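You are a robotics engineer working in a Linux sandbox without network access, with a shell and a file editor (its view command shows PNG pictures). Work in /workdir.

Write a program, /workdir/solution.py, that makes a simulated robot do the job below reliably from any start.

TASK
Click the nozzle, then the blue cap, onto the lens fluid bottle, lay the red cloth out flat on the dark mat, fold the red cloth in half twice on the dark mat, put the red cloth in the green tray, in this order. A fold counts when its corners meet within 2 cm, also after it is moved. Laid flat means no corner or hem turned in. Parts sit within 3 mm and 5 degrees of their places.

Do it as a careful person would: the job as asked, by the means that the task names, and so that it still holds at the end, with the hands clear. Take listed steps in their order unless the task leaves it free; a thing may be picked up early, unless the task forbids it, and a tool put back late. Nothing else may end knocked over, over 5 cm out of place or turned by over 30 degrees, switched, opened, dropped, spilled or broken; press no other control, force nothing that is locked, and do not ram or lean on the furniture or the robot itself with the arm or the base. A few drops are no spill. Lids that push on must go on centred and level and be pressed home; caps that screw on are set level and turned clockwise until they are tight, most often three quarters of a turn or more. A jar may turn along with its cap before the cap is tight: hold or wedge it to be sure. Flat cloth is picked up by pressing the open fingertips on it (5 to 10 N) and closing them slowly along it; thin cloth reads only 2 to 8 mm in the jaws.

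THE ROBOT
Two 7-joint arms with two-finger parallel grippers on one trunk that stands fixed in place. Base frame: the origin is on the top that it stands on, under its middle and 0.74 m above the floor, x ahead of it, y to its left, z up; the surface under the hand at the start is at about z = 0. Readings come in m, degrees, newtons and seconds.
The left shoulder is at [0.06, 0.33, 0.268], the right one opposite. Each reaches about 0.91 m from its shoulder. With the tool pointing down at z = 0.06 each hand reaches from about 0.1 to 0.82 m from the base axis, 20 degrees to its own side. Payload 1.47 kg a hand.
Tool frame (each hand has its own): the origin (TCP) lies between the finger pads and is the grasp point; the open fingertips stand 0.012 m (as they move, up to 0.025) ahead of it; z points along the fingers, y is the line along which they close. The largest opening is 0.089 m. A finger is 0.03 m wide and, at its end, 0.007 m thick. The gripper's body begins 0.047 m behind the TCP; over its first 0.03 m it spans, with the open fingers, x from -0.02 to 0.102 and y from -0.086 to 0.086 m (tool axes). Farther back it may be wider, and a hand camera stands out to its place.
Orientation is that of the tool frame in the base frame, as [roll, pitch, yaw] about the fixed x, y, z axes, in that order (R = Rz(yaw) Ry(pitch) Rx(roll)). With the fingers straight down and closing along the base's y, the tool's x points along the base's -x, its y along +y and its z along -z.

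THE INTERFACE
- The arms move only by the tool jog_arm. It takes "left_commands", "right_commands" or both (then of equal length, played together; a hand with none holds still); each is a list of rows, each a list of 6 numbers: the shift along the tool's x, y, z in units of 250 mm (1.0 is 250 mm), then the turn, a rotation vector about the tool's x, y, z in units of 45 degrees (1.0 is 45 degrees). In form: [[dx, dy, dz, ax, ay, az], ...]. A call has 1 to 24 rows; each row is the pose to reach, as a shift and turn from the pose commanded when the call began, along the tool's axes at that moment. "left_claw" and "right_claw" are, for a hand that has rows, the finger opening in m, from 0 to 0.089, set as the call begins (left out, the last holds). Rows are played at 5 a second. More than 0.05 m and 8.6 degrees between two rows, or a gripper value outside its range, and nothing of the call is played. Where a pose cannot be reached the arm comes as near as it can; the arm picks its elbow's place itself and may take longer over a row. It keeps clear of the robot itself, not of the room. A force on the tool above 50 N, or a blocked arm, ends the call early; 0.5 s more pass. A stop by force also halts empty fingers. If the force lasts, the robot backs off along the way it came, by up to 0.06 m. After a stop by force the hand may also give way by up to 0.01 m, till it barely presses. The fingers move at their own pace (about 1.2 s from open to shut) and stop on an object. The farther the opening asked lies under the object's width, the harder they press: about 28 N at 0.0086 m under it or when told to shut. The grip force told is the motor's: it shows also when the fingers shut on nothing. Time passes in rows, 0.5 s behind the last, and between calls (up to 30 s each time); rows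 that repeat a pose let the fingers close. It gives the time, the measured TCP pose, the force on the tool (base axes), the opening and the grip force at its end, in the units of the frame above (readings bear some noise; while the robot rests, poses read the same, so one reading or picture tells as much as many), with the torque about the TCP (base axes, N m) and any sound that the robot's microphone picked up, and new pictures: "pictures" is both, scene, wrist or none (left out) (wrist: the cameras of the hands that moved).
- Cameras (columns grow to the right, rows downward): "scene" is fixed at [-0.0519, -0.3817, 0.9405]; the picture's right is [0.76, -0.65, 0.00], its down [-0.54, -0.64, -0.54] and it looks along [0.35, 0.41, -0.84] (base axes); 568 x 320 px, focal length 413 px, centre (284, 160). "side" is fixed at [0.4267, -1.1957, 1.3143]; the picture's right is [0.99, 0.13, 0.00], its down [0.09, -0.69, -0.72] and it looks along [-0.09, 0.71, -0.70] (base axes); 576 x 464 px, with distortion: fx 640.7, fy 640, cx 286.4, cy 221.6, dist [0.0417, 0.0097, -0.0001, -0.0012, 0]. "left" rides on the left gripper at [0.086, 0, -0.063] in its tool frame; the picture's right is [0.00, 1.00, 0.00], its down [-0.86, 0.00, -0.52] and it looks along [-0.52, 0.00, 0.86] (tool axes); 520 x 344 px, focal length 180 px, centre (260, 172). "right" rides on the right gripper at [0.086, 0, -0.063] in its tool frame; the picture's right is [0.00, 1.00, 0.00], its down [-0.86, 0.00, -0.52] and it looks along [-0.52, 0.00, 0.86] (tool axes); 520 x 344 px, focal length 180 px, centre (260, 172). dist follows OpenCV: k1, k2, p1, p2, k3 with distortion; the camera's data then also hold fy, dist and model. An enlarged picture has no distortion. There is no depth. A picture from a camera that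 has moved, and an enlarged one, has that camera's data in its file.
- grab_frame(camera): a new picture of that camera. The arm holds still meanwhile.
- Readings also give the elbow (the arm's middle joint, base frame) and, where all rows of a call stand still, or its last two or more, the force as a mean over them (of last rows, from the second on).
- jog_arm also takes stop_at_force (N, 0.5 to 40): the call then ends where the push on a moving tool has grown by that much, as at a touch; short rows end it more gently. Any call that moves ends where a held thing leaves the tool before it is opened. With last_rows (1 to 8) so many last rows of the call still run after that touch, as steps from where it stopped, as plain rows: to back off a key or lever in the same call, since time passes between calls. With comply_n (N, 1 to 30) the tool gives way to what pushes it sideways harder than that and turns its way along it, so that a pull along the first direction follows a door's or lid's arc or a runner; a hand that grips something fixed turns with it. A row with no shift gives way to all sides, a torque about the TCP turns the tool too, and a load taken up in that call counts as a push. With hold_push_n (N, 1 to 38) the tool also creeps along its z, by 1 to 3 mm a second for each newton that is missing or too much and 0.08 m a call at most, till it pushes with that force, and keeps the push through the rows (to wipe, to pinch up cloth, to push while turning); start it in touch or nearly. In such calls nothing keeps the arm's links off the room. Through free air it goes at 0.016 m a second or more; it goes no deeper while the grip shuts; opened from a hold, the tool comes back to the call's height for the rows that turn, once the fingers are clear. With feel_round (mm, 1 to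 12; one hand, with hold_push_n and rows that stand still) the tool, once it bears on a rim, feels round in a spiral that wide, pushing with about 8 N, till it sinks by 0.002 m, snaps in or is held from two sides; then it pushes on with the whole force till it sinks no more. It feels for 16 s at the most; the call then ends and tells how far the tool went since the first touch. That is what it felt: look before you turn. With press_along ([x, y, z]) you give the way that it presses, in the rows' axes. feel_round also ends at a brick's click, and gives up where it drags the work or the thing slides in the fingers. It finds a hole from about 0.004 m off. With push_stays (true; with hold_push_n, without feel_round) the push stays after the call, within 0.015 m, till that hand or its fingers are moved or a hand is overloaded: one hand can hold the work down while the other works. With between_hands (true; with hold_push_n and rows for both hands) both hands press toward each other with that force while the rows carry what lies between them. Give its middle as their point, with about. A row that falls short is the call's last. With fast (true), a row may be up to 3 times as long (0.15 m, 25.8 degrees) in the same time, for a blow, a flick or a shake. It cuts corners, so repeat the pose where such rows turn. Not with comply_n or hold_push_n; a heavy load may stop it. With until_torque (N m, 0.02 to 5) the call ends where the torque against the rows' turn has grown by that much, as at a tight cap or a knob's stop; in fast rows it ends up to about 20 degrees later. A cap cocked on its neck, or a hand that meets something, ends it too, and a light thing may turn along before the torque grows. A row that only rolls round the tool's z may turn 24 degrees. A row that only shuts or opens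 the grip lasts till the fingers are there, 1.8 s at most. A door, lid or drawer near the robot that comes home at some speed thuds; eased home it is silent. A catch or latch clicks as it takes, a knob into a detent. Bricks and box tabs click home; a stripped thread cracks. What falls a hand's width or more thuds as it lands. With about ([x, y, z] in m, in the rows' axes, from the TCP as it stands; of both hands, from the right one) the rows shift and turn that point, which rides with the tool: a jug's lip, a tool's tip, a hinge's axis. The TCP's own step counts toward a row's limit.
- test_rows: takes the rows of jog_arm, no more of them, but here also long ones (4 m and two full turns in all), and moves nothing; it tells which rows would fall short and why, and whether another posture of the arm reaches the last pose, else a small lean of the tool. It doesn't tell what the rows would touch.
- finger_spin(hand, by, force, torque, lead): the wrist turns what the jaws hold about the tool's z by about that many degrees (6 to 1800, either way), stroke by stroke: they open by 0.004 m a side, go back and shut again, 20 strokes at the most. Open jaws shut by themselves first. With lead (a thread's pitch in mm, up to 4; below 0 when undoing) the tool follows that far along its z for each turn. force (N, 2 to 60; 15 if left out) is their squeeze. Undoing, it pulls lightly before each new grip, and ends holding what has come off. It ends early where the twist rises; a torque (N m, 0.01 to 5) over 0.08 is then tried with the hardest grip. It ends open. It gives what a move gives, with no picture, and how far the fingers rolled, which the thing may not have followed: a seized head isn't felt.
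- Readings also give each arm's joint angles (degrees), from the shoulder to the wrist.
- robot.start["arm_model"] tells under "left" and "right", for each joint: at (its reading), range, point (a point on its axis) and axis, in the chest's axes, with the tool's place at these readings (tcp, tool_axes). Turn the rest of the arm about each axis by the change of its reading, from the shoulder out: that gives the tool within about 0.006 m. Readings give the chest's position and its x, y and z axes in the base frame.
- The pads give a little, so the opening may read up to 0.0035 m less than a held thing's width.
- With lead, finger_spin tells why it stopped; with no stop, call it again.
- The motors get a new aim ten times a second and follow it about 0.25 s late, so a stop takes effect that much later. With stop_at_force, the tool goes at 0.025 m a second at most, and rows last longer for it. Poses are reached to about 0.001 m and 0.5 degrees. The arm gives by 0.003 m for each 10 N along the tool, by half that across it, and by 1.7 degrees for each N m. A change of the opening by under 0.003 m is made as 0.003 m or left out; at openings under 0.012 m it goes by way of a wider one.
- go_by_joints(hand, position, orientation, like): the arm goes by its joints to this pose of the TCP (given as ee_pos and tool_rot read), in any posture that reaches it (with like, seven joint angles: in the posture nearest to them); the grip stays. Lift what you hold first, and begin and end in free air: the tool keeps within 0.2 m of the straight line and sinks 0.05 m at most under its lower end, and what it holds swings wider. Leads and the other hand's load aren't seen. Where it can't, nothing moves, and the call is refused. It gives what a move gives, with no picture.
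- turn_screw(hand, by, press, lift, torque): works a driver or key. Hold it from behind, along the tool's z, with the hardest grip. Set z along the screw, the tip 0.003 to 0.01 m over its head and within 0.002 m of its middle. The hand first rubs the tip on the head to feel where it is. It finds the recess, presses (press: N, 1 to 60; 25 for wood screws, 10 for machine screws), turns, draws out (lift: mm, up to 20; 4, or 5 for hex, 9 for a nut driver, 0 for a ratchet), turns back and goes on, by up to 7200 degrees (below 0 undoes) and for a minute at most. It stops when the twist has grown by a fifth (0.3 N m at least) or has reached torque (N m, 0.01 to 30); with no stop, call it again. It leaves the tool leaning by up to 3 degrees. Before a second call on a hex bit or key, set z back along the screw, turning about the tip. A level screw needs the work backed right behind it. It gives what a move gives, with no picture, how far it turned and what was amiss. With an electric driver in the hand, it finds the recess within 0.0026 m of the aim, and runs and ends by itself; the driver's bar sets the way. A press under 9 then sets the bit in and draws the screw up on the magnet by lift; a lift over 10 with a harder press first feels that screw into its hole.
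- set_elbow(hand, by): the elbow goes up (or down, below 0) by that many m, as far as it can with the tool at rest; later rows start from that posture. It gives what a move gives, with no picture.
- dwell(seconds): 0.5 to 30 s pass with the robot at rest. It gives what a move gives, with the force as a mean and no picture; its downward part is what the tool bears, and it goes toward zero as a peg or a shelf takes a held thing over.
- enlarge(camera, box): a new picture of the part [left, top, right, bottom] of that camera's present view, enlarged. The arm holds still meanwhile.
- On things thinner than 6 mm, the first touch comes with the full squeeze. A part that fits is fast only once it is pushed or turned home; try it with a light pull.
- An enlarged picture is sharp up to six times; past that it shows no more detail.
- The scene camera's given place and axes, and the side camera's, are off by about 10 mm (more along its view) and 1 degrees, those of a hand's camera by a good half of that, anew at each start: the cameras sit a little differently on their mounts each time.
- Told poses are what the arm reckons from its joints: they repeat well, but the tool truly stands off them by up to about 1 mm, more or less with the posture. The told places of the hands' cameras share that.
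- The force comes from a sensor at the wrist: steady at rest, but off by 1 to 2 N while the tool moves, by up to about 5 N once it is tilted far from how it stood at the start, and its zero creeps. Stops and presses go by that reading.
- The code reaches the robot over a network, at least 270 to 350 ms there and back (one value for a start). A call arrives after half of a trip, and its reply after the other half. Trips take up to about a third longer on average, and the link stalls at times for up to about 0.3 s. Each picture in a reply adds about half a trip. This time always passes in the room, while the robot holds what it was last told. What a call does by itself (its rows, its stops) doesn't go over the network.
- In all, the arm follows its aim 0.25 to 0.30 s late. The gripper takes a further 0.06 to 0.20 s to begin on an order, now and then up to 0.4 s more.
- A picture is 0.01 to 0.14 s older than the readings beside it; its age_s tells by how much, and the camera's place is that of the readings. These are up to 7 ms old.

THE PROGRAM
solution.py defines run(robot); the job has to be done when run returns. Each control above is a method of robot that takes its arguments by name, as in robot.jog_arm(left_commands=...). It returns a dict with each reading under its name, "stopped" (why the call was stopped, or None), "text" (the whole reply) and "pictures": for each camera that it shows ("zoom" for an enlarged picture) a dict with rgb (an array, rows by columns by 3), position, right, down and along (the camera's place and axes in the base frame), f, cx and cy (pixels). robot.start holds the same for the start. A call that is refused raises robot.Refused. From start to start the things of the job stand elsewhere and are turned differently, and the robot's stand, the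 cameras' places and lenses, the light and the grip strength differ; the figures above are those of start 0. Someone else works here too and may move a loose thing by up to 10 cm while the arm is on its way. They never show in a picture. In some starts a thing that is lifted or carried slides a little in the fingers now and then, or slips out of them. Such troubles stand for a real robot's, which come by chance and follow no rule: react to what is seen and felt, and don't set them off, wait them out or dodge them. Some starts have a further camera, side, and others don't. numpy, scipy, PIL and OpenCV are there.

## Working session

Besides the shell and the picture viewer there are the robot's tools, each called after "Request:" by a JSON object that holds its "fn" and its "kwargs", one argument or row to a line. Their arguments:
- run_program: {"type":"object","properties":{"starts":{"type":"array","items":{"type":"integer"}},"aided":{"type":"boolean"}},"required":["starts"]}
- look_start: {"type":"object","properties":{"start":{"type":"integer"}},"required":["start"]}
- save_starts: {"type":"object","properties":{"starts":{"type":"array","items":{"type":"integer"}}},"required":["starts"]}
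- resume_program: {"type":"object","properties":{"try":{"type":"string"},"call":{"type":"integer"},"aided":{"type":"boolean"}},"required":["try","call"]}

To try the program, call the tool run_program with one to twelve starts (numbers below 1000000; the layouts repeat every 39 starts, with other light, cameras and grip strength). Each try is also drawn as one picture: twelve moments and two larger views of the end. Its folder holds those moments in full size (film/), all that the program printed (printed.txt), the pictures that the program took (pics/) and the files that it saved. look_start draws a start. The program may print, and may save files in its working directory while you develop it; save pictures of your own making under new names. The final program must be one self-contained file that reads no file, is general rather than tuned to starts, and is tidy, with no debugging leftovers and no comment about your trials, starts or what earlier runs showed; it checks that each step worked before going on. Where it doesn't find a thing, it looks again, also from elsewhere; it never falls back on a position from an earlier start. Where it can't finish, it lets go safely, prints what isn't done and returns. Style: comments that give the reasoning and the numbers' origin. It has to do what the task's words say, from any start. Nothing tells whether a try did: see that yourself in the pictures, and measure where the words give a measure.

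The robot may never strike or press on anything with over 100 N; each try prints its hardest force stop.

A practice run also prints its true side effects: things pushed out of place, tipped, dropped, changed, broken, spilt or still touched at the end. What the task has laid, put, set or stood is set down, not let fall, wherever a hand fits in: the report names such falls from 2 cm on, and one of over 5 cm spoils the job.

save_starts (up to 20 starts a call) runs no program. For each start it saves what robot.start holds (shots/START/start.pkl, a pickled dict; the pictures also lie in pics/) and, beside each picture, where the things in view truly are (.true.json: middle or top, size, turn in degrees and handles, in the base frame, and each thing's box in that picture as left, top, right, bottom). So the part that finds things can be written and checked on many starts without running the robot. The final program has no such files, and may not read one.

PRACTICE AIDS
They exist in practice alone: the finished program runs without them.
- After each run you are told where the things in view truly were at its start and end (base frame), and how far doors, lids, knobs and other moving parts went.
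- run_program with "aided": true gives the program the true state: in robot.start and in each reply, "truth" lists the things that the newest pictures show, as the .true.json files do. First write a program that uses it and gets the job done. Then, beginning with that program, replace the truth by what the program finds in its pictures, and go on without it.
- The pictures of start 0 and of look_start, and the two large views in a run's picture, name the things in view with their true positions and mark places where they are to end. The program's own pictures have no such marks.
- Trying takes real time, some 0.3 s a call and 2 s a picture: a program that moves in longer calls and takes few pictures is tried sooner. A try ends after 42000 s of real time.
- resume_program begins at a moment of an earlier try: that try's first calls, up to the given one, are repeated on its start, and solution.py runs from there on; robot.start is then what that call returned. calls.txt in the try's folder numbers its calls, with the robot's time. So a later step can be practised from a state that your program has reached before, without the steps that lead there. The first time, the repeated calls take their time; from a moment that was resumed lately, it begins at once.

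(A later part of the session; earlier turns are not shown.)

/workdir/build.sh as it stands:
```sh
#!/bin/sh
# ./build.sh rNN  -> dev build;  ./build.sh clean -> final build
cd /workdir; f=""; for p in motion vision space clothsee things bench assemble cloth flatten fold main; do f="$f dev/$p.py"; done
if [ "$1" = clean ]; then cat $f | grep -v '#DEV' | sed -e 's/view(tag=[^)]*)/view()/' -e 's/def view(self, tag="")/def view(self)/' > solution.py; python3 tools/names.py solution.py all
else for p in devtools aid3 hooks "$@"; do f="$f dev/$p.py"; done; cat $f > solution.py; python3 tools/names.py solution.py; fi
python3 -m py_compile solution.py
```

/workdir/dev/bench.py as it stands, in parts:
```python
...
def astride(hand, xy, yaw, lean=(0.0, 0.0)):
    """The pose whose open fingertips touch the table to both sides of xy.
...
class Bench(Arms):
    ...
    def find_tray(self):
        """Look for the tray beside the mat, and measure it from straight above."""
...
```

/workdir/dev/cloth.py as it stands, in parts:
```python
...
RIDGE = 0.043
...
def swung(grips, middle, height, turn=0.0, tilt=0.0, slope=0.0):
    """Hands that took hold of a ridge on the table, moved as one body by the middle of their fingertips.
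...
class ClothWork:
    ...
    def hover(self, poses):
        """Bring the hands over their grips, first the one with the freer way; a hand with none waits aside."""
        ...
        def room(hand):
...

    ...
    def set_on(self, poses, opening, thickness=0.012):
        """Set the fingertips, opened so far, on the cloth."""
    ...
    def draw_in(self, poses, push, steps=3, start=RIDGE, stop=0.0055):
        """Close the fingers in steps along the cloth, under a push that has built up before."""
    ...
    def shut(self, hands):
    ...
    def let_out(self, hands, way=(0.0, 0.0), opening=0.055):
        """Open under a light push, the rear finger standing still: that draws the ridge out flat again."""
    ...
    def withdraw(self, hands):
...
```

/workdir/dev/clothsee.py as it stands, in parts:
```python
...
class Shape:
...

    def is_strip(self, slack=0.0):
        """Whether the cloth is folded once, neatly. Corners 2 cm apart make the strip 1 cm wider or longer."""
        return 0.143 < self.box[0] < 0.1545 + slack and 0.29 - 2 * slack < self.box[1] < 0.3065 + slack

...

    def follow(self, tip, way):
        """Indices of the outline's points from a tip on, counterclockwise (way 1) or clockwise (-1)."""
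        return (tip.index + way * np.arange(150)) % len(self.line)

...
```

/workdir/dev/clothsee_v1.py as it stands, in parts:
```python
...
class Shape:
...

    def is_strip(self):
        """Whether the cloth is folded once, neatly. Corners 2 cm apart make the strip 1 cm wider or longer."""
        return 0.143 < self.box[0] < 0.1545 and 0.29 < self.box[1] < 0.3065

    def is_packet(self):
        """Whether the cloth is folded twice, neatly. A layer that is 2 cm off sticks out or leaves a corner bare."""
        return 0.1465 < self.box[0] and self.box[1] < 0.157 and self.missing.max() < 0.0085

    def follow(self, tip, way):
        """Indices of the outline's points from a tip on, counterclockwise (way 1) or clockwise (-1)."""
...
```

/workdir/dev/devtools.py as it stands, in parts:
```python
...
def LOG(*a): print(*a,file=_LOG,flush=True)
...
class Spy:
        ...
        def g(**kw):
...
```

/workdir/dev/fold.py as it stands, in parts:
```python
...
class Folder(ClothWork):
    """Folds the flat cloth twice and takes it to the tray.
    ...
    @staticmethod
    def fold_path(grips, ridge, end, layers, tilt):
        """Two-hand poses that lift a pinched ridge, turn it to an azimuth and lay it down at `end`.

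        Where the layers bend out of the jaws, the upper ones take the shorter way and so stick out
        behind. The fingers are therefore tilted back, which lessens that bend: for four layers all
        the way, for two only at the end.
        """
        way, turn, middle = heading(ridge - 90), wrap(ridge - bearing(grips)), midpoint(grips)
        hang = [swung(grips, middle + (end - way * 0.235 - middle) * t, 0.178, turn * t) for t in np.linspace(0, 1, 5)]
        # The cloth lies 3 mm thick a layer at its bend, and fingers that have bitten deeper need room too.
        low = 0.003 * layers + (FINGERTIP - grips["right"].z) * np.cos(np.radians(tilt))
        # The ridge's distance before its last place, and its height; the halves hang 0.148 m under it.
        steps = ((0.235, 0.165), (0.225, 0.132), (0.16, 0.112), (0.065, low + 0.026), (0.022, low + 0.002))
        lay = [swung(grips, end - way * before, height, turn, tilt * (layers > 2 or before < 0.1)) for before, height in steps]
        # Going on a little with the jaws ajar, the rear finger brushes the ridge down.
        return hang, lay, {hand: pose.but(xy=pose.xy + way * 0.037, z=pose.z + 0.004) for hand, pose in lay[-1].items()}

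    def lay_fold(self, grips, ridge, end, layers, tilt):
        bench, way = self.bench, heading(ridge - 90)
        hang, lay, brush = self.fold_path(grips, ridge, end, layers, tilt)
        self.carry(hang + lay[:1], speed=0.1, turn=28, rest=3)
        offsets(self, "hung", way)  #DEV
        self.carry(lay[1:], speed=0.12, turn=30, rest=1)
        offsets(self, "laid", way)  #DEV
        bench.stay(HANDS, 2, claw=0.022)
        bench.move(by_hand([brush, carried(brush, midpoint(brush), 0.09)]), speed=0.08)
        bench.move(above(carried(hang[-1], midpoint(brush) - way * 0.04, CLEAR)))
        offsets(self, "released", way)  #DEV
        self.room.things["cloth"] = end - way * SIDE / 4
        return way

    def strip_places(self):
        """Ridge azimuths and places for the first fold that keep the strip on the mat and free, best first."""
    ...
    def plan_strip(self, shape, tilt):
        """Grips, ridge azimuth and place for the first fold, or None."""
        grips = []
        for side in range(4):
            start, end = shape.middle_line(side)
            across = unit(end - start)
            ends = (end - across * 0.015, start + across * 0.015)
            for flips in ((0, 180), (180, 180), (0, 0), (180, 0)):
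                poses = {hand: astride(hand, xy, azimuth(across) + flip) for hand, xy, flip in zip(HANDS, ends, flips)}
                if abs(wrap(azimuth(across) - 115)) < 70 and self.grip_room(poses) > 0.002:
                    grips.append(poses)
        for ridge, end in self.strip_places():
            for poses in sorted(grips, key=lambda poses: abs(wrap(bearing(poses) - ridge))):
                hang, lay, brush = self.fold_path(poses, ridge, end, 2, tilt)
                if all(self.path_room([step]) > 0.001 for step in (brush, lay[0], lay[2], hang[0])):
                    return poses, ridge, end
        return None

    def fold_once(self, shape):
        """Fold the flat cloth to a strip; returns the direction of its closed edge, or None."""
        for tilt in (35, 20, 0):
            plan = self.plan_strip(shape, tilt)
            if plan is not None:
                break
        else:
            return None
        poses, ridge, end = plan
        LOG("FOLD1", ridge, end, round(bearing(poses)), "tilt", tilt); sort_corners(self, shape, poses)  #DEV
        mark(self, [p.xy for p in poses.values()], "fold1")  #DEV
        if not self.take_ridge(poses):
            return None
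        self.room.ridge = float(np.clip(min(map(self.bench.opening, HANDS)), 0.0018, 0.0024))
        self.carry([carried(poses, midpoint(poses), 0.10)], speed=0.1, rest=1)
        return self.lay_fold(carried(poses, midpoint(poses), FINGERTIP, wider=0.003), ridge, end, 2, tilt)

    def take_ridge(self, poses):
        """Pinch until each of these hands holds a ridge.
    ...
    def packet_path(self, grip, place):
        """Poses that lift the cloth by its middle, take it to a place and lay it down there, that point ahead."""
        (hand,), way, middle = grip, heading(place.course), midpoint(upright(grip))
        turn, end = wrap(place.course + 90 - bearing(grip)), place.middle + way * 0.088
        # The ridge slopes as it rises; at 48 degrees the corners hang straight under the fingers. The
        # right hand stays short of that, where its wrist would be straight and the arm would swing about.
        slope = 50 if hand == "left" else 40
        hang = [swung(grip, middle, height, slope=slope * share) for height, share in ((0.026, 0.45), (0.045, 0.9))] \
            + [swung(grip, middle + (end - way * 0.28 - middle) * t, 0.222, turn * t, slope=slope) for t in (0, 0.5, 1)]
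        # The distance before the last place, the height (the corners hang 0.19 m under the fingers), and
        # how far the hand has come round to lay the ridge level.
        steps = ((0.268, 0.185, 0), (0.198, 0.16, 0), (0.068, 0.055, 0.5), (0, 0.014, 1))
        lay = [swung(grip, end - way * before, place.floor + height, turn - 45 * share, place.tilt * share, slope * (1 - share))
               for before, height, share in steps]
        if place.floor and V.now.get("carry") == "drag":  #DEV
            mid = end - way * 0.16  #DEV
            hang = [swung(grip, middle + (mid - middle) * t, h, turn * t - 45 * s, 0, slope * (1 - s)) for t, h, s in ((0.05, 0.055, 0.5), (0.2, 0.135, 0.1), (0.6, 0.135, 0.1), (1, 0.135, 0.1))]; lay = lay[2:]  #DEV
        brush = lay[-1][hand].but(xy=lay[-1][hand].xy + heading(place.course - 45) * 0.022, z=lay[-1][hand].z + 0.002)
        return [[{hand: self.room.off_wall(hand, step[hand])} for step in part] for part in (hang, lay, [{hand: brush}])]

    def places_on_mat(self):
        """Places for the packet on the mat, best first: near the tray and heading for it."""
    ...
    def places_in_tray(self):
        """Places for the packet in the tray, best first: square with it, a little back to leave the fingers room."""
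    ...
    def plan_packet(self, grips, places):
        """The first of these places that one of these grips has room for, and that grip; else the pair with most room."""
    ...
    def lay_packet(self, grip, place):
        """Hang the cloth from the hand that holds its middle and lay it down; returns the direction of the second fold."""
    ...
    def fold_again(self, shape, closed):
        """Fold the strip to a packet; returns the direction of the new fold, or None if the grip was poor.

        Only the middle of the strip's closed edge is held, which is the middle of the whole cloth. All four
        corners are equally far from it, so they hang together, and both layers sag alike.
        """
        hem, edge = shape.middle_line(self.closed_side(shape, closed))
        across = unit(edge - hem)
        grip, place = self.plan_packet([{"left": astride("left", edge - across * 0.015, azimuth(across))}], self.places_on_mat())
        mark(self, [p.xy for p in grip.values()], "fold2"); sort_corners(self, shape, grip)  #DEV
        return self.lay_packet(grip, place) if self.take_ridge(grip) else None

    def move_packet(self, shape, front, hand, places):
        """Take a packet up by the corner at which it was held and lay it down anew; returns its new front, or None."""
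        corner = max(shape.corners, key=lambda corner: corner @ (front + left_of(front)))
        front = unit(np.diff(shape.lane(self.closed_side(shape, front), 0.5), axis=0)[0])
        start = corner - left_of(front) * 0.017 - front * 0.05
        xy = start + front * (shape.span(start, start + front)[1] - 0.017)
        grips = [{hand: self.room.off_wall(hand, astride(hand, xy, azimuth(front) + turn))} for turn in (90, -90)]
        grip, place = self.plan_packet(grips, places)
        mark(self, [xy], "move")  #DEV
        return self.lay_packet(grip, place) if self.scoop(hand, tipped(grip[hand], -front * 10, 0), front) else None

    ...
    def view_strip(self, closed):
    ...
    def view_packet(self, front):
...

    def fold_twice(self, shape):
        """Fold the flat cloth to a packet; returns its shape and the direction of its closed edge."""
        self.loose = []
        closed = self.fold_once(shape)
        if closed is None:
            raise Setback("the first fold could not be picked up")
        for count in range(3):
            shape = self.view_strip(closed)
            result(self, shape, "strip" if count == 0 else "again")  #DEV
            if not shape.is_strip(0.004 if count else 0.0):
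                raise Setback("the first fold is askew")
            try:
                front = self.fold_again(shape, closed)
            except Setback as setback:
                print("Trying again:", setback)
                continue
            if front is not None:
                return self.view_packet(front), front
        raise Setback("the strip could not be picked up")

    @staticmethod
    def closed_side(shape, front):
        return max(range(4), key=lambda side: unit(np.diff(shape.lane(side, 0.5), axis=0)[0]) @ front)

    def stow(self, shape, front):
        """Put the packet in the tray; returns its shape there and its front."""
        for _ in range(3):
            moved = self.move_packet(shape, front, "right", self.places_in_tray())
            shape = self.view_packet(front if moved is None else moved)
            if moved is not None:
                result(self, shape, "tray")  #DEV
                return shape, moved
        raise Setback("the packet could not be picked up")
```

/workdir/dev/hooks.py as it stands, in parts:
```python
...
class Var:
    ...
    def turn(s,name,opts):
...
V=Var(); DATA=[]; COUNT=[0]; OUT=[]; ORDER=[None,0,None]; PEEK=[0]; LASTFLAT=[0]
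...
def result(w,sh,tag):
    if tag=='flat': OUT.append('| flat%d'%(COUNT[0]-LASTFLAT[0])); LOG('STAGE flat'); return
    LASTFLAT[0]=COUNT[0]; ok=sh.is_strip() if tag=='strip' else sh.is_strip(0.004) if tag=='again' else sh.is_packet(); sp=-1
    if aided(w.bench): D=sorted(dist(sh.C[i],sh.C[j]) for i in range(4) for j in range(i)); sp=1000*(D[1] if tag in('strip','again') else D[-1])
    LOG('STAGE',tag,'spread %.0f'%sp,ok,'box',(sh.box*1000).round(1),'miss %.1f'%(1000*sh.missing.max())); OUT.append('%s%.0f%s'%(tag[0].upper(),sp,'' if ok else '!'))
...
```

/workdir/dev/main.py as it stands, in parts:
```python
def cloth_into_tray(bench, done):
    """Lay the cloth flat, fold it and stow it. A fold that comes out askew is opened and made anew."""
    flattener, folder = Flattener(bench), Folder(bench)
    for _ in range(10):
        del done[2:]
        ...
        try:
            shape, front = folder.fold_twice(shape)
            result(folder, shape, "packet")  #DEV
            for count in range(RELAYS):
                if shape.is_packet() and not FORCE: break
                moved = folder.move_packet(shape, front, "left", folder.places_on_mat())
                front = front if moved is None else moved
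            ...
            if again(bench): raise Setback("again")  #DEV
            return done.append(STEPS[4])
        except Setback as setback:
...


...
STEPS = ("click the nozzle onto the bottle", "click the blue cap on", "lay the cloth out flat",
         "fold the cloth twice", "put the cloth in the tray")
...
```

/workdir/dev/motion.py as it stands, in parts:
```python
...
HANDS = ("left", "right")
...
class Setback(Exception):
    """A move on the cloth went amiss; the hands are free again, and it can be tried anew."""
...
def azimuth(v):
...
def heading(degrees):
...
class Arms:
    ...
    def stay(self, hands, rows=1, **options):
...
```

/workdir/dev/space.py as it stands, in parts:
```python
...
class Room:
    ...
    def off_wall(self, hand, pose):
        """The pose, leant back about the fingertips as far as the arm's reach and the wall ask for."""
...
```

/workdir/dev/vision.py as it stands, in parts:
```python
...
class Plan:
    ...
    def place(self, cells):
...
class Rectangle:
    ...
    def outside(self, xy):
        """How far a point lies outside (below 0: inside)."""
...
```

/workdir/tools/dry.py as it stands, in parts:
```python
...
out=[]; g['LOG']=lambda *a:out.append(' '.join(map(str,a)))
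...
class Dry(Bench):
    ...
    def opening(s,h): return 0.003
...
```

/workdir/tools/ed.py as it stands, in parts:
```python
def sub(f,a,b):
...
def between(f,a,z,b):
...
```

View /workdir/views/s.png

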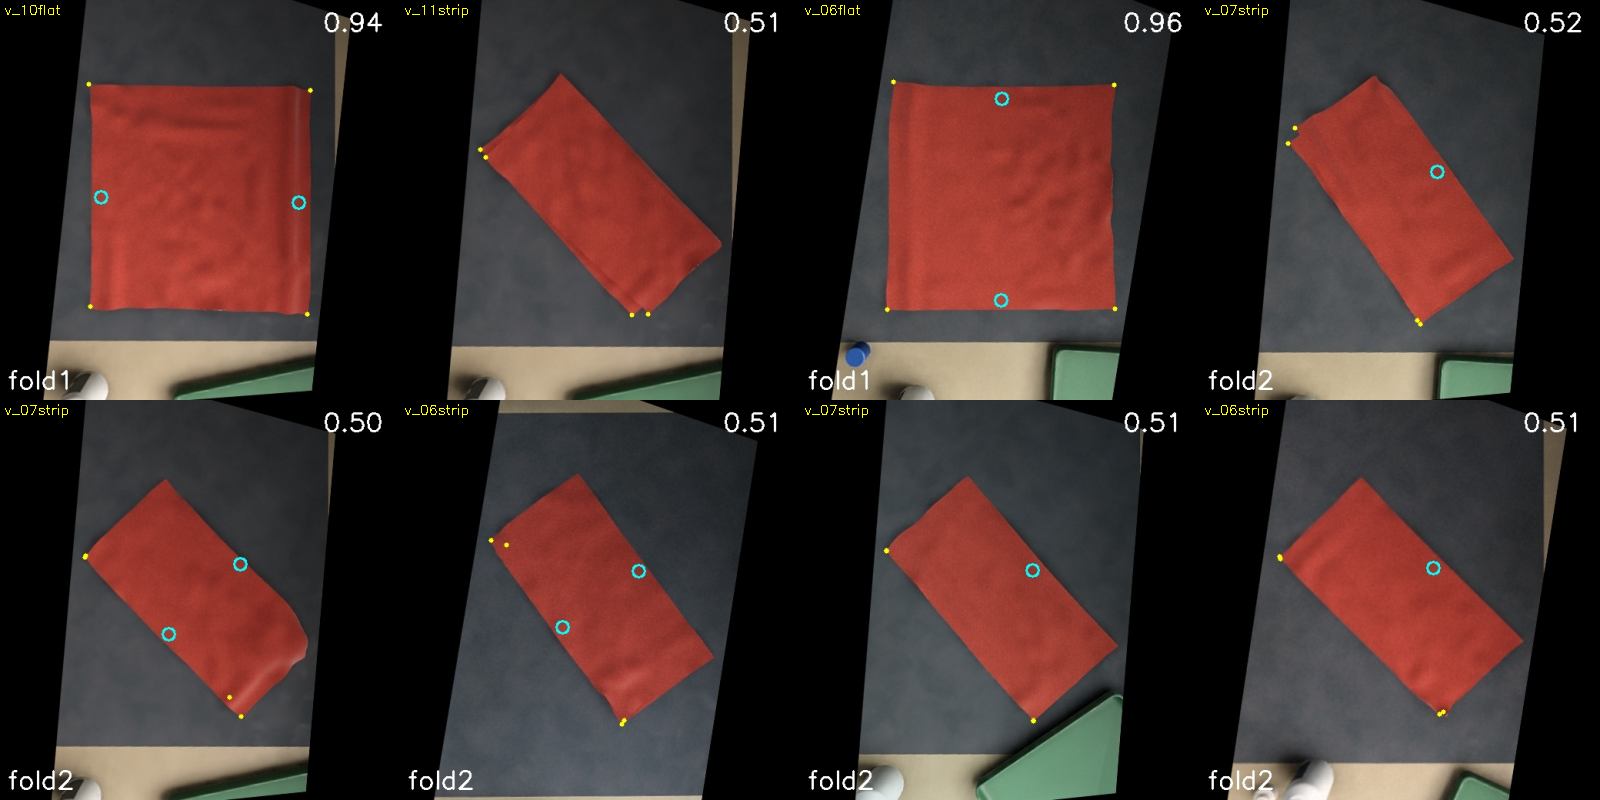

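```bash
cd /workdir && python3 - <<'E'
import glob,re
S=[];D=[]
for f in sorted(glob.glob('runs/0[4-8]*/log.txt')):
    L=open(f).read().split('\n')
    for i,l in enumerate(L):
        if l.startswith('FOLD1'):
            p=[x for x in L[i:i+30] if x.startswith('PINCH')]
            if p: S+=[(round(w*1e4),round(F)) for _,w,F in eval(p[0][6:])]
        if l.startswith('PACKET room'):
            p=[x for x in L[i:i+30] if x.startswith('PINCH')]; st=[x for x in L[i:i+60] if x.startswith('ST ')]
            if p and len(st)>1: D.append((f[5:17],[(h[0],round(w*1e4),round(F)) for h,w,F in eval(p[0][6:])],'scoop' if not L[i+1].startswith('OFF') else 'ridge',st[0].split('|')[3],st[1].split('|')[3],st[1].split('|')[4]))
import collections
for F0,F1 in ((0,5),(5,10),(10,20),(20,25),(25,40)): print(F0,F1,sorted(collections.Counter(w for w,F in S if F0<=F<F1).items()))
for d in D: print(*d)
E
```

```text
0 5 [(24, 3), (25, 1)]
5 10 [(19, 1), (20, 2), (24, 2)]
10 20 [(20, 1)]
20 25 [(0, 1)]
25 40 [(17, 1), (19, 103), (20, 81), (21, 42), (22, 6)]
080_start10/ [('l', 19, 27)] ridge  OI  18 FB   2  -5   OI  24 FB   3   9   ptp 30 spread 30 
080_start10/ [('l', 19, 16)] scoop  OI  37 FB   7 -11   OI  39 FB  13 -18   ptp 54 spread 54 
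080_start10/ [('r', 15, 28)] scoop  OI  40 FB  11 -16   OI  41 FB  20 -17   ptp 60 spread 60 
080_start10/ [('r', 15, 28)] scoop  OI  56 FB  24  -6   OI  72 FB  27  -9   ptp 90 spread 92 
080_start14/ [('l', 24, 28)] ridge  OI  10 FB  11   1   OI  12 FB  11   2   ptp 18 spread 19 
080_start14/ [('l', 29, 28)] scoop  OI   5 FB   8   3   OI   2 FB  15   4   ptp 15 spread 18 
080_start14/ [('r', 29, 28)] scoop  OI   5 FB  18   5   OI   1 FB  15   5   ptp 15 spread 17 
080_start14/ [('r', 29, 28)] scoop  OI   5 FB  12   5   OI   3 FB  12   4   ptp 12 spread 14 
080_start18/ [('l', 41, 10)] ridge  OI   5 FB  10   9   OI   5 FB   1   2   ptp  6 spread  9 
080_start18/ [('l', 31, 28)] scoop  OI   2 FB  10   4   OI   4 FB   7   4   ptp  9 spread 10 
080_start18/ [('r', 48, 6)] scoop  OI   4 FB   3   5   OI   4 FB   5   4   ptp  9 spread  9 
080_start18/ [('r', 0, 16)] scoop  OI   7 FB   4  -4   OI   6 FB   5   1   ptp  9 spread  9 
080_start18/ [('r', 29, 27)] scoop  OI   7 FB   4  -4   OI   6 FB   5   1   ptp  9 spread  9 
080_start24/ [('l', 31, 5)] ridge  OI  -0 FB  14  18   OI   5 FB  23  25   ptp 29 spread 29 
080_start24/ [('l', 31, 9)] scoop  OI   1 FB  16  10   OI  -4 FB  30  12   ptp 30 spread 33 
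080_start24/ [('r', 28, 28)] scoop  OI  -2 FB  29  19   OI  -2 FB  19  11   ptp 19 spread 20 
080_start26/ [('l', 41, 10)] ridge  OI   7 FB  12  11   OI   7 FB  10   9   ptp 17 spread 17 
080_start26/ [('l', 41, 7)] scoop  OI   7 FB  18  13   OI   6 FB  16  11   ptp 20 spread 20 
080_start26/ [('r', 41, 6)] scoop  OI   8 FB   9   8   OI   7 FB  17   9   ptp 20 spread 20 
080_start26/ [('r', 29, 27)] scoop  OI  11 FB   7   7   OI   8 FB   2  -1   ptp  9 spread  9 
080_start7/l [('l', 39, 10)] ridge  OI   5 FB  -5 -13   OI   7 FB  -5  -8   ptp 13 spread 37 
080_start7/l [('l', 29, 28)] scoop  OI  10 FB   1  -4   OI   9 FB  -5  -4   ptp 13 spread 36 
080_start7/l [('r', 29, 28)] scoop  OI   6 FB   1  -5   OI   7 FB  -6  -5   ptp 13 spread 17 
080_start7/l [('r', 29, 28)] scoop  OI  13 FB   5  -8   OI  10 FB   2  -8   ptp 15 spread 16 
080_start8/l [('l', 36, 6)] ridge  OI  11 FB  13   6   OI  14 FB   9   2   ptp 20 spread 20 
080_start8/l [('l', 28, 28)] scoop  OI   7 FB  13   3   OI   7 FB  13   4   ptp 16 spread 16 
080_start8/l [('r', 28, 28)] scoop  OI   7 FB   9   2   OI   6 FB  11   2   ptp 12 spread 12 
080_start8/l [('r', 28, 27)] scoop  OI   8 FB  10  -1   OI   8 FB   4   0   ptp 11 spread 11 
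080_start9/l [('l', 20, 28)] ridge  OI  27 FB   5  14   OI  43 FB   2  29   ptp 59 spread 71 
080_start9/l [('l', 20, 28)] scoop  OI  41 FB  14  32   OI  51 FB  15  33   ptp 74 spread 85 
080_start9/l [('r', 25, 28)] scoop  OI  47 FB  13  52   OI  52 FB  10  43   ptp 79 spread 79 
080_start9/l [('r', 20, 28)] scoop  OI  37 FB  10  35   OI  46 FB  17  42   ptp 76 spread 77 
```

```bash
cd /workdir && cp dev/fold.py dev/fold_v15.py && cp dev/main.py dev/main_v5.py && cat dev/motion.py | sed -n 1,240p; cat dev/space.py
```

```text
import collections
import itertools
import re

import cv2
import numpy as np
from scipy import ndimage, optimize
from scipy.spatial.transform import Rotation

HANDS = ("left", "right")
OTHER = {"left": "right", "right": "left"}
SHOULDER = {"left": np.array([0.06, 0.33, 0.268]), "right": np.array([0.06, -0.33, 0.268])}
ROW_TIME = 0.2      # rows are played at 5 a second
MAX_ROWS = 24       # rows in one call
OPEN = 0.089        # largest opening of the jaws


class Failed(Exception):
    """A step did not work; the message says which."""


class Setback(Exception):
    """A move on the cloth went amiss; the hands are free again, and it can be tried anew."""


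def unit(v):
    v = np.asarray(v, float)
    return v / max(np.linalg.norm(v), 1e-12)


def dist(a, b):
    return float(np.linalg.norm(np.subtract(a, b)))


def azimuth(v):
    return float(np.degrees(np.arctan2(v[1], v[0])))


def heading(degrees):
    return np.array([np.cos(np.radians(degrees)), np.sin(np.radians(degrees))])


def left_of(v):
    return np.array([-v[1], v[0]])


def wrap(degrees, period=360.0):
    return (degrees + period / 2) % period - period / 2


class Pose:
    """A pose of the tool: the TCP, the azimuth of the camera's side (yaw), and a lean.

    The yaw is not wrapped, so it also says which way round the wrist has to turn. The lean is a
    level vector, in degrees, toward which the fingers point away from straight down.
    """

    def __init__(self, xy, z, yaw, lean=(0.0, 0.0)):
        self.p = np.array([xy[0], xy[1], z], float)
        self.yaw = float(yaw)
        self.lean = np.array(lean, float)

    @property
    def xy(self):
        return self.p[:2]

    @property
    def z(self):
        return self.p[2]

    @property
    def R(self):
        tip = Rotation.from_rotvec([self.lean[1], -self.lean[0], 0.0], degrees=True)
        return (tip * Rotation.from_euler("xyz", [180, 0, self.yaw], degrees=True)).as_matrix()

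    @staticmethod
    def from_matrix(p, R, yaw_near):
        lean = unit(R[:2, 2]) * np.degrees(np.arccos(np.clip(-R[2, 2], -1, 1)))
        upright = Rotation.from_rotvec([-lean[1], lean[0], 0.0], degrees=True).as_matrix() @ R
        return Pose(p, p[2], yaw_near + wrap(azimuth(upright[:, 0]) - yaw_near), lean)

    def but(self, xy=None, z=None, yaw=None, lean=None):
        return Pose(self.xy if xy is None else xy, self.z if z is None else z,
                    self.yaw if yaw is None else yaw, self.lean if lean is None else lean)

    def toward(self, other, t):
        p = self.p + (other.p - self.p) * t
        return Pose(p, p[2], self.yaw + (other.yaw - self.yaw) * t,
                    self.lean + (other.lean - self.lean) * t)


def arm_azimuth(hand, xy):
    return azimuth(np.asarray(xy)[:2] - SHOULDER[hand][:2])


def arm_radius(hand, xy):
    return dist(np.asarray(xy)[:2], SHOULDER[hand][:2])


def wrist_yaw(hand, xy, yaw, period=360.0):
    """The equal of this yaw that leaves the last joint nearest the middle of its range."""
    middle = arm_azimuth(hand, xy)
    return middle + wrap(yaw - middle, period)


def stretch(hand, pose):
    """Distance from shoulder to wrist centre (arm model: 0.247 m up the tool, 0.076 m inward)."""
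    along = pose.R[:, 2]
    flange = pose.p - 0.247 * along - SHOULDER[hand]
    return float(np.linalg.norm(flange - 0.076 * unit(flange - along * (flange @ along))))


def within_reach(hand, pose):
    """The pose, leant outward or inward as far as the arm needs.

    By the arm model the wrist can be 0.135 to 0.649 m from the shoulder; these limits leave some bend.
    """
    outward = heading(arm_azimuth(hand, pose.xy)) * (1 if stretch(hand, pose) > 0.4 else -1)
    for lean in range(0, 70, 2):
        leant = pose.but(lean=pose.lean + outward * lean)
        if 0.155 < stretch(hand, leant) < 0.62:
            break
    return leant


class Arms:
    """The robot's two arms, moved in base coordinates."""

    def __init__(self, robot):
        self.robot = robot
        self.reading = robot.start
        self.aim = {hand: self.measured(hand) for hand in HANDS}
        self.pushed = set()
        self.snaps = 0

    def note(self, reply):
        if "left_ee_pos" in reply:
            self.reading = reply
            self.snaps += reply["text"].count("snap")
        return reply

    def measured(self, hand):
        p = np.array(self.reading[hand + "_ee_pos"], float)
        R = Rotation.from_euler("xyz", self.reading[hand + "_tool_rot"], degrees=True).as_matrix()
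        # The last joint tells which turn the wrist is on; the two arms are mirror images.
        joint = self.reading[hand + "_joint angles"][6]
        return Pose.from_matrix(p, R, arm_azimuth(hand, p) + (joint if hand == "left" else -joint))

    def opening(self, hand):
        return self.reading[hand + "_grip_width"]

    def force(self, hand):
        return np.array(self.reading[hand + "_contact_force"], float)

    def rows(self, hand, poses):
        p, R = self.aim[hand].p, self.aim[hand].R
        return [[*map(float, R.T @ (pose.p - p) / 0.25),
                 *map(float, Rotation.from_matrix(R.T @ pose.R).as_rotvec(degrees=True) / 45)]
                for pose in poses]

    def play(self, paths, claw=None, **options):
        """Play equally long lists of poses, one a row. True if they were all reached."""
        first = 0
        while first < len(next(iter(paths.values()))):
            call = dict(options)
            for hand, path in paths.items():
                call[hand + "_commands"] = self.rows(hand, path[first:first + MAX_ROWS])
                if claw is not None and first == 0:
                    call[hand + "_claw"] = float(claw)
            reply = self.note(self.robot.jog_arm(**call))
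            cut = bool(reply["stopped"]) or "out of reach" in reply["text"]
            for hand, path in paths.items():
                # A held push leaves the commanded pose deeper than the tool, by an untold amount;
                # the two agree again once the tool has been moved into free air.
                last = path[first:first + MAX_ROWS][-1]
                if "hold_push_n" in options:
                    self.pushed.add(hand)
                    last = self.measured(hand)
                elif hand in self.pushed and last.z > self.aim[hand].z + 0.01:
                    self.pushed.remove(hand)
                    last = self.measured(hand)
                self.aim[hand] = self.measured(hand) if cut else last
            # The robot also tells of a lost thing when fingers merely come off one; the grips are checked afterwards.
            lost = re.search(r"row (\d+) [^:]*: the held thing left", reply["text"])
            if lost:
                rest = {hand: path[first + int(lost[1]) - 1:] for hand, path in paths.items()}
                lead = self.paths({hand: path[0] for hand, path in rest.items()}, 0.15, 30)
                return self.play({hand: lead[hand] + rest[hand][1:] for hand in paths}, **options)
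            if cut:
                return False
            first += MAX_ROWS
        return True

    def paths(self, goals, speed, turn):
        """Rows that go through poses (a pose or a list for each hand) in straight lines, the hands in step."""
        paths = {hand: [self.aim[hand]] for hand in goals}
        for leg in zip(*(goal if isinstance(goal, list) else [goal] for goal in goals.values())):
            starts = [path[-1] for path in paths.values()]
            seconds = max(max(dist(a.p, b.p) / speed, (abs(a.yaw - b.yaw) + dist(a.lean, b.lean)) / turn)
                          for a, b in zip(starts, leg))
            count = max(1, int(np.ceil(seconds / ROW_TIME)))
            for path, a, b in zip(paths.values(), starts, leg):
                path += [a.toward(b, step / count) for step in range(1, count + 1)]
        return {hand: path[1:] for hand, path in paths.items()}

    def move(self, goals, speed=0.22, turn=40.0, rest=0, **options):
        """Go through poses at so many m and degrees a second, and rest for so many rows."""
        return self.play({hand: path + path[-1:] * rest for hand, path in self.paths(goals, speed, turn).items()}, **options)

    def can_go(self, goals):
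        """Whether the robot, by its own reckoning, could go through these poses from here."""
        reply = self.robot.test_rows(**{hand + "_commands": self.rows(hand, path) for hand, path in goals.items()})
        LOG("TEST", reply["text"][:230])  #DEV
        return "would fall short" not in reply["text"]

    def swing(self, hand, pose):
        """Go through free air by the joints, to the posture with the elbow straight up.

        Left to themselves over many moves, the elbows wander outward until they meet a wall.
        """
        side = 1 if hand == "right" else -1
        bearing, radius = arm_azimuth(hand, pose.xy), arm_radius(hand, pose.xy)
        # Shoulder, elbow and wrist pitch need only be rough; these hold for a hand held high.
        like = [side * bearing, 170 * (radius - 0.47), 0, 195 - 190 * radius, 0, 75, side * (bearing - pose.yaw)]
        turn = Rotation.from_matrix(pose.R).as_euler("xyz", degrees=True)
        reply = self.note(self.robot.go_by_joints(hand=hand, position=pose.p.tolist(), orientation=turn.tolist(),
                                                  like=[float(angle) for angle in like]))
        self.aim[hand] = self.measured(hand)
        self.pushed.discard(hand)
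        return not reply["stopped"]

    def stay(self, hands, rows=1, **options):
        return self.play({hand: [self.aim[hand]] * rows for hand in hands}, **options)


def body(hand, pose):
    """Balls (x, y, z, radius) that cover the arm at this pose, with its elbow up.

    The hand's sizes are those told for the gripper and its camera; upper arm (0.298 m) and forearm
    (0.351 m) come from the arm model.
    """
    R, shoulder = pose.R, SHOULDER[hand]
    own = np.array([[0, 0, 0.005, 0.025], [0, 0.055, -0.055, 0.032], [0, -0.055, -0.055, 0.032],
                    [0.075, 0.025, -0.075, 0.035], [0.075, -0.025, -0.075, 0.035],
                    [0, 0, -0.09, 0.05], [0, 0, -0.14, 0.05], [0, 0, -0.19, 0.05], [0, 0, -0.25, 0.055]])
    flange = pose.p - 0.247 * R[:, 2] - shoulder
    wrist = flange - 0.076 * unit(flange - R[:, 2] * (flange @ R[:, 2]))
    span = np.linalg.norm(wrist)
    along = (0.298 ** 2 - 0.351 ** 2 + span ** 2) / (2 * span)
    up = unit(np.array([0, 0, span ** 2]) - wrist * wrist[2])
    elbow = wrist / span * along + up * np.sqrt(max(0.298 ** 2 - along ** 2, 0))
    links = np.vstack([np.linspace(wrist, elbow, 7), np.linspace(elbow, 0 * elbow, 6)[1:]]) + shoulder
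    # The links are 0.12 m thick, and the robot keeps 0.04 m more away from its shoulders.
    radii = np.r_[np.full(6, 0.06), np.linspace(0.06, 0.10, 6)]
    return np.vstack([np.c_[pose.p + own[:, :3] @ R.T, own[:, 3]], np.c_[links, radii]])


def gap(balls, others):
    between = np.linalg.norm(balls[:, None, :3] - others[None, :, :3], axis=2)
    return float((between - balls[:, None, 3] - others[None, :, 3]).min())


def post(xy, height, radius):
    return np.array([[xy[0], xy[1], z, radius] for z in np.arange(0, height + 0.001, radius)])


class Room:
    """What is known of the table: the mat, the tray and the places of the small things."""

    def __init__(self):
        self.mat = self.tray = None
        self.things = {}
        self.ridge = 0.0022     # what a ridge of one layer of cloth reads in the jaws, until the first fold tells

    def rim(self):
        """Balls that cover the tray's rim."""
        corners = self.tray.corners()
        points = np.linspace(corners, np.roll(corners, 1, axis=0), 12).reshape(-1, 2)
        return np.c_[points, np.full((len(points), 2), TRAY_HEIGHT / 2)]

    def before_wall(self, balls):
        """A wall stands 10 cm behind the mat, and further right a window sill juts out to 6 cm."""
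        free = np.where(balls[:, 1] - balls[:, 3] < self.mat.middle[1] - 0.1, 0.055, 0.085)
        return float((self.mat.middle[0] + self.mat.size[0] / 2 + free - balls[:, 0] - balls[:, 3]).min())

    def off_wall(self, hand, pose):
        """The pose, leant back about the fingertips as far as the arm's reach and the wall ask for."""
        for lean in range(0, 36, 3):
            leant = within_reach(hand, pose.but(lean=pose.lean + (lean, 0)))
            leant = leant.but(xy=pose.xy - FINGERTIP * (leant.R - pose.R)[:2, 2])
            if self.before_wall(body(hand, leant)) > 0.003:
                break
        return leant

    def arm_room(self, hand, pose):
        """How far, in m, an arm at this pose is from the ends of its joints, the wall and the robot's posts."""
        own = body(hand, pose)
        return min(0.645 - stretch(hand, pose), stretch(hand, pose) - 0.138,
                   (168 - abs(pose.yaw - arm_azimuth(hand, pose.xy))) / 1000, self.before_wall(own),
                   gap(own[:9], np.vstack([post((0, 0), 0.3, 0.035), post(SHOULDER[hand], 0.27, 0.065)])))

    def margin(self, poses):
        """The least room, in m, that hands at work on the cloth have at these poses; below 0 they can't be there."""
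        balls = {hand: body(hand, pose) for hand, pose in poses.items()}
        room = [gap(*balls.values())] if len(balls) == 2 else []
        for hand, pose in poses.items():
            room += [self.arm_room(hand, pose), arm_radius(hand, pose.xy) - 0.15,
                     gap(balls[hand], post(self.things["bottle"], 0.08, 0.026)) - 0.01]
            if pose.z < 0.055:
                room += [abs(self.tray.outside(pose.xy)) - 0.025, gap(balls[hand][1:9], self.rim())]
        return min(room)
```

```bash
cd /workdir && python3 - <<'E'
exec(open('/workdir/tools/ed.py').read())
between('fold','    def take_ridge(self, poses):','    def packet_path(self, grip, place):','''    def take_ridge(self, poses, least, push):
        """Pinch until each of these hands holds a ridge that is at least so thick.

        From 6 mm on, a piece of cloth is wedged flat across the jaws. The hands try again on the very
        spot, where the cloth has a crease by then; a new look would only add another beside it.
        """
        bench = self.bench
        self.hover(poses)
        for _ in range(4):
            self.set_on(poses, RIDGE)
            bench.stay(poses, 3, hold_push_n=push)
            self.draw_in(poses, push)
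            if len(self.shut(poses)) < len(poses):
                push = min(push + 4, 15)
            elif all(least < bench.opening(hand) < 0.006 for hand in poses):
                return True
            self.let_out(poses, opening=RIDGE + 0.004)
        self.withdraw(poses)
        return False

''')
E
cat tools/ed.py; grep -n "def take_ridge" -B2 -A24 dev/fold.py
```

```text
def sub(f,a,b):
    f='/workdir/dev/'+f+'.py'; s=open(f).read(); assert s.count(a)==1,(f,a,s.count(a)); open(f,'w').write(s.replace(a,b))
def between(f,a,z,b):
    f='/workdir/dev/'+f+'.py'; s=open(f).read(); i=s.index(a); j=s.index(z,i) if z else len(s); open(f,'w').write(s[:i]+b+s[j:])
95-        return self.lay_fold(carried(poses, midpoint(poses), FINGERTIP, wider=0.003), ridge, end, 2, tilt)
96-
97:    def take_ridge(self, poses, least, push):
98-        """Pinch until each of these hands holds a ridge that is at least so thick.
99-
100-        From 6 mm on, a piece of cloth is wedged flat across the jaws. The hands try again on the very
101-        spot, where the cloth has a crease by then; a new look would only add another beside it.
102-        """
103-        bench = self.bench
104-        self.hover(poses)
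105-        for _ in range(4):
106-            self.set_on(poses, RIDGE)
107-            bench.stay(poses, 3, hold_push_n=push)
108-            self.draw_in(poses, push)
109-            if len(self.shut(poses)) < len(poses):
110-                push = min(push + 4, 15)
111-            elif all(least < bench.opening(hand) < 0.006 for hand in poses):
112-                return True
113-            self.let_out(poses, opening=RIDGE + 0.004)
114-        self.withdraw(poses)
115-        return False
116-
117-    def packet_path(self, grip, place):
118-        """Poses that lift the cloth by its middle, take it to a place and lay it down there, that point ahead."""
119-        (hand,), way, middle = grip, heading(place.course), midpoint(upright(grip))
120-        turn, end = wrap(place.course + 90 - bearing(grip)), place.middle + way * 0.088
121-        # The ridge slopes as it rises; at 48 degrees the corners hang straight under the fingers. The
```

```bash
cd /workdir && python3 - <<'E'
exec(open('/workdir/tools/ed.py').read())
sub('fold','if not self.take_ridge(poses):','if not self.take_ridge(poses, 0.0, 7):')
sub('fold','''        return self.lay_packet(grip, place) if self.take_ridge(grip) else None''','''        # A ridge of both layers reads 2.8 mm or more; with a light push they slide together.
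        return self.lay_packet(grip, place) if self.take_ridge(grip, 0.0026, 5) else None''')
sub('fold','edge - across * 0.015, azimuth(across))}]','edge - across * 0.012, azimuth(across))}]')
sub('fold','''        slope = 50 if hand == "left" else 40
''','''        slope = 40
        slope = V.now.get("slope", 40)  #DEV
''')
between('fold','        if place.floor and V.now.get("carry") == "drag":','        brush = lay[-1][hand]','''        if V.now.get("nod"): hang[3] = swung(grip, middle + (end - way * 0.28 - middle) * 0.5, 0.222, turn * 0.5, V.now["nod"], slope)  #DEV
''')
sub('fold','def fold_path(grips, ridge, end, layers, tilt):','def fold_path(grips, ridge, end, tilt):')
between('fold','        Where the layers bend out of the jaws','        way, turn, middle','''        Where the layers bend out of the jaws, the upper one takes the shorter way and so sticks out
        behind. In the end the fingers are therefore tilted back, which lessens that bend.
        """
''')
sub('fold','''lies 3 mm thick a layer at its bend''','lies 6 mm thick at its bend')
sub('fold','low = 0.003 * layers + (','low = 0.006 + (')
sub('fold','tilt * (layers > 2 or before < 0.1))','tilt * (before < 0.1))')
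sub('fold','def lay_fold(self, grips, ridge, end, layers, tilt):','def lay_fold(self, grips, ridge, end, tilt):')
sub('fold','self.fold_path(grips, ridge, end, layers, tilt)','self.fold_path(grips, ridge, end, tilt)')
sub('fold','self.fold_path(poses, ridge, end, 2, tilt)','self.fold_path(poses, ridge, end, tilt)')
sub('fold','ridge, end, 2, tilt)','ridge, end, tilt)')
between('fold','    def fold_twice(self, shape):','    @staticmethod\n    def closed_side','''    def fold_twice(self, shape):
        """Fold the flat cloth to a packet; returns its shape and the direction of its closed edge."""
        self.loose = []
        closed = self.fold_once(shape)
        if closed is None:
            raise Setback("the first fold could not be picked up")
        for count in range(3):
            shape = self.view_strip(closed)
            result(self, shape, "strip" if count == 0 else "again")  #DEV
            if not shape.is_strip():
                raise Setback("the first fold is askew")
            try:
                front = self.fold_again(shape, closed)
            except Setback as setback:
                print("Trying again:", setback)
                continue
            if front is not None:
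                return self.settle(front)
        raise Setback("the strip could not be picked up")

    def settle(self, front):
        """Hang the packet and lay it on the mat anew until its corners meet; returns its shape and its front."""
        for count in range(5):
            shape = self.view_packet(front)
            result(self, shape, "packet")  #DEV
            if FORCE: return shape, front  #DEV
            if shape.is_packet(0.0007 * count):
                return shape, front
            # A packet that has fanned out isn't folded through the cloth's middle.
            if count == 4 or not shape.is_packet(0.025):
                raise Setback("the second fold is askew")
            front = self.move_packet(shape, front, HANDS[count % 2], self.places_on_mat())

''')
between('fold','    def stow(self, shape, front):','','''    def stow(self, shape, front):
        """Put the packet in the tray, and see that it lies there with its corners together."""
        for count in range(5):
            self.bench.find_tray()
            front = self.move_packet(shape, front, "right", self.places_in_tray())
            shape = self.view_packet(front)
            result(self, shape, "tray")  #DEV
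            if FORCE and self.room.tray.outside(shape.middle) < 0: return  #DEV
            if self.room.tray.outside(shape.line).max() < 0.005 and shape.is_packet(0.002 + 0.001 * count):
                return
            if not shape.is_packet(0.025):
                break
        raise Setback("the packet has slipped on its way to the tray")
''')
sub('fold','lay it down anew; returns its new front, or None."""','lay it down anew; returns its front."""')
sub('fold','-front * 10, 0), front) else None','-front * 10, 0), front) else front')
between('clothsee','    def is_strip(self, slack=0.0):','    def follow(','''    def is_strip(self):
        """Whether the cloth is folded once, neatly. Corners 2 cm apart make the strip 1 cm wider or longer."""
        return 0.143 < self.box[0] < 0.1575 and 0.282 < self.box[1] < 0.3105

    def is_packet(self, slack):
        """Whether the cloth is folded twice, neatly. A layer that is 2 cm off sticks out or leaves a corner bare."""
        return 0.1455 - slack < self.box[0] and self.box[1] < 0.159 + slack and self.missing.max() < 0.0085 + slack

''')
sub('hooks',"ok=sh.is_strip() if tag=='strip' else sh.is_strip(0.004) if tag=='again' else sh.is_packet()","ok=sh.is_strip() if tag in('strip','again') else sh.is_packet(0)")
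between('main','            shape, front = folder.fold_twice(shape)','            return done.append(STEPS[4])','''            shape, front = folder.fold_twice(shape)
            shape, front = trials(folder, shape, front)  #DEV
            done.append(STEPS[3])
            folder.stow(shape, front)
''')
open('dev/hooks.py','a').write("def trials(fo,shape,front): return shape,front\n")
open('dev/r39.py','w').write('''UNTIL=480; FORCE=True
def trials(fo,shape,front):
    for k in range(3):
        if fo.bench.reading['time']>620: break
        hand,V.now['slope'],V.now['nod']=V.turn('relay',[('left',28,0),('left',40,30),('right',40,0)])
        try: front=fo.move_packet(shape,front,hand,fo.places_on_mat())
        except Setback as e: LOG('SETBACK',e); OUT.append('x'); continue
        shape=fo.view_packet(front); result(fo,shape,'packet')
    V.now['slope']=40; V.now['nod']=0
    return shape,front
''')
E
./build.sh r39 && cat tools/dry4.py && grep -n "def find_tray" -A22 dev/bench.py
```

```text
import sys
exec(open('/workdir/tools/dry.py').read().split("if __name__")[0])
for st in range(39):
    b=Dry(st); fo=Folder(b); out.clear(); t0=time.time(); row=[]
    try:
        ridge,end=fo.strip_places()[0]
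        g['V'].now['carry']='hang'
        grip,p=fo.plan_packet([{'left':astride('left',end,ridge-90)}],fo.places_on_mat()); xy=p.middle+heading(p.course)*0.088
        for c in ('drag','hang'):
            g['V'].now['carry']=c
            grip,p=fo.plan_packet([{'right':b.room.off_wall('right',astride('right',xy,p.course-45+t))} for t in (90,-90)],fo.places_in_tray()); xy=p.middle+heading(p.course)*0.088
    except Setback as e: row.append('NO')
    print(st,*[re.sub(r'PACKET|Place\(middle=array|floor.*?\)|\s+',' ',l) +'|' for l in out if l.startswith('PACKET')],*row,'%.1fs'%(time.time()-t0))
115:    def find_tray(self):
116-        """Look for the tray beside the mat, and measure it from straight above."""
117-        mat = self.room.mat
118-        around = mat.middle + (0.1, -0.35) if self.room.tray is None else self.room.tray.middle
119-        for turn in (0, 0, -30, 30, 0):
120-            tray = spot_tray(self.look("right", around, 0.42, turn), mat)
121-            if tray is None:
122-                around = around + (-0.06, turn / 200)
123-            elif dist(tray.middle, around) < 0.07 and np.abs(tray.size - TRAY_SIZE).max() < 0.012:
124-                self.room.tray = Rectangle(tray.middle, tray.yaw, (TRAY_SIZE, TRAY_SIZE))
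125-                LOG("TRAY", tray.middle, tray.yaw, tray.size, tr(self, "green tray"))  #DEV
126-                return
127-            else:
128-                around = np.minimum(tray.middle, mat.middle + 0.2)
129-        # With the cloth over its rim the tray can't be measured, and its last place stands.
130-        if self.room.tray is None:
131-            raise Failed("the green tray is nowhere in sight")
132-
133-    def touch(self, hand, pose, thickness=0.012):
134-        """Lower the hand at this place until the fingertips meet what lies there, no thicker than told."""
135-        # The force reading wavers while the tool moves, so a stop in mid-air is no touch.
136-        for _ in range(3):
137-            self.move({hand: pose.but(z=FINGERTIP - 0.02)}, speed=0.025, stop_at_force=3)
```

```bash
cd /workdir && cat > tools/dry5.py <<'E'
import sys
exec(open('/workdir/tools/dry.py').read().split("if __name__")[0])
for st in (0,1,2,7,8,9,10,14,15,16,18,24,26,13):
    b=Dry(st); fo=Folder(b); out.clear(); t0=time.time(); row=[]; V=g['V']; V.now.update(slope=40,nod=0)
    ridge,end=fo.strip_places()[0]
    grip,p=fo.plan_packet([{'left':astride('left',end,ridge-90)}],fo.places_on_mat()); xy=p.middle+heading(p.course)*0.088
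    for h,V.now['slope'],V.now['nod'] in [('left',28,0),('left',40,30),('right',40,0)]:
        try: fo.plan_packet([{h:b.room.off_wall(h,astride(h,xy,p.course-45+t))} for t in (90,-90)],fo.places_on_mat())
        except Setback as e: row.append('NO')
    print(st,*[re.sub(r'PACKET|Place\(middle=array|floor.*|\s+|room|course|tilt',' ',l) +'|' for l in out if l.startswith('PACKET')],*row,'%.1fs'%(time.time()-t0))
E
python3 tools/dry5.py | sed 's/  */ /g'
```

```text
0 0.002 ([0.435, 0.14 ]), =-30, =35, | 0.002 ([0.435, 0.14 ]), =-30, =35, | 0.002 ([0.435, 0.14 ]), =-30, =35, | 0.002 ([0.435, 0.14 ]), =-30, =35, | 1.2s
1 0.004 ([0.415, 0.17 ]), =-45, =35, | 0.004 ([0.415, 0.17 ]), =-45, =35, | 0.004 ([0.415, 0.17 ]), =-45, =35, | 0.004 ([0.415, 0.17 ]), =-45, =35, | 1.0s
2 0.008 ([0.375, 0.04 ]), =-45, =35, | 0.008 ([0.375, 0.04 ]), =-45, =35, | 0.008 ([0.375, 0.04 ]), =-45, =35, | 0.008 ([0.375, 0.04 ]), =-45, =35, | 0.4s
7 0.014 ([0.385, 0.06 ]), =-45, =20, | 0.014 ([0.385, 0.06 ]), =-45, =20, | 0.014 ([0.385, 0.06 ]), =-45, =20, | 0.014 ([0.385, 0.06 ]), =-45, =20, | 1.7s
8 0.004 ([0.435, 0.18 ]), =-45, =35, | 0.004 ([0.435, 0.18 ]), =-45, =35, | 0.004 ([0.435, 0.18 ]), =-45, =35, | 0.004 ([0.435, 0.18 ]), =-45, =35, | 1.5s
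9 0.005 ([0.405, 0.12 ]), =-45, =20, | 0.005 ([0.405, 0.12 ]), =-45, =20, | 0.005 ([0.405, 0.12 ]), =-45, =20, | 0.005 ([0.405, 0.12 ]), =-45, =20, | 1.1s
10 0.004 ([0.415, 0.2 ]), =-45, =35, | 0.004 ([0.415, 0.2 ]), =-45, =35, | 0.004 ([0.415, 0.2 ]), =-45, =35, | 0.004 ([0.415, 0.2 ]), =-45, =35, | 1.6s
14 0.005 ([0.405, 0.12 ]), =-45, =20, | 0.005 ([0.405, 0.12 ]), =-45, =20, | 0.005 ([0.405, 0.12 ]), =-45, =20, | 0.005 ([0.405, 0.12 ]), =-45, =20, | 1.3s
15 0.005 ([0.415, 0.16 ]), =-45, =35, | 0.005 ([0.415, 0.16 ]), =-45, =35, | 0.005 ([0.415, 0.16 ]), =-45, =35, | 0.005 ([0.415, 0.16 ]), =-45, =35, | 1.4s
16 0.017 ([0.435, 0.17 ]), =-45, =35, | 0.017 ([0.435, 0.17 ]), =-45, =35, | 0.017 ([0.435, 0.17 ]), =-45, =35, | 0.017 ([0.435, 0.17 ]), =-45, =35, | 1.1s
18 0.006 ([0.375, 0.06 ]), =-45, =20, | 0.006 ([0.375, 0.06 ]), =-45, =20, | 0.006 ([0.375, 0.06 ]), =-45, =20, | 0.006 ([0.375, 0.06 ]), =-45, =20, | 1.0s
24 0.004 ([0.415, 0.23 ]), =-45, =35, | 0.004 ([0.415, 0.23 ]), =-45, =35, | 0.004 ([0.415, 0.23 ]), =-45, =35, | 0.003 ([0.415, 0.23 ]), =-45, =35, | 1.2s
26 0.005 ([0.405, 0.12 ]), =-45, =35, | 0.005 ([0.405, 0.12 ]), =-45, =35, | 0.005 ([0.405, 0.12 ]), =-45, =35, | 0.005 ([0.405, 0.12 ]), =-45, =35, | 0.9s
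13 0.008 ([0.415, 0.23 ]), =-45, =35, | 0.008 ([0.415, 0.23 ]), =-45, =35, | 0.008 ([0.415, 0.23 ]), =-45, =35, | 0.003 ([0.415, 0.23 ]), =-45, =35, | 1.5s
```

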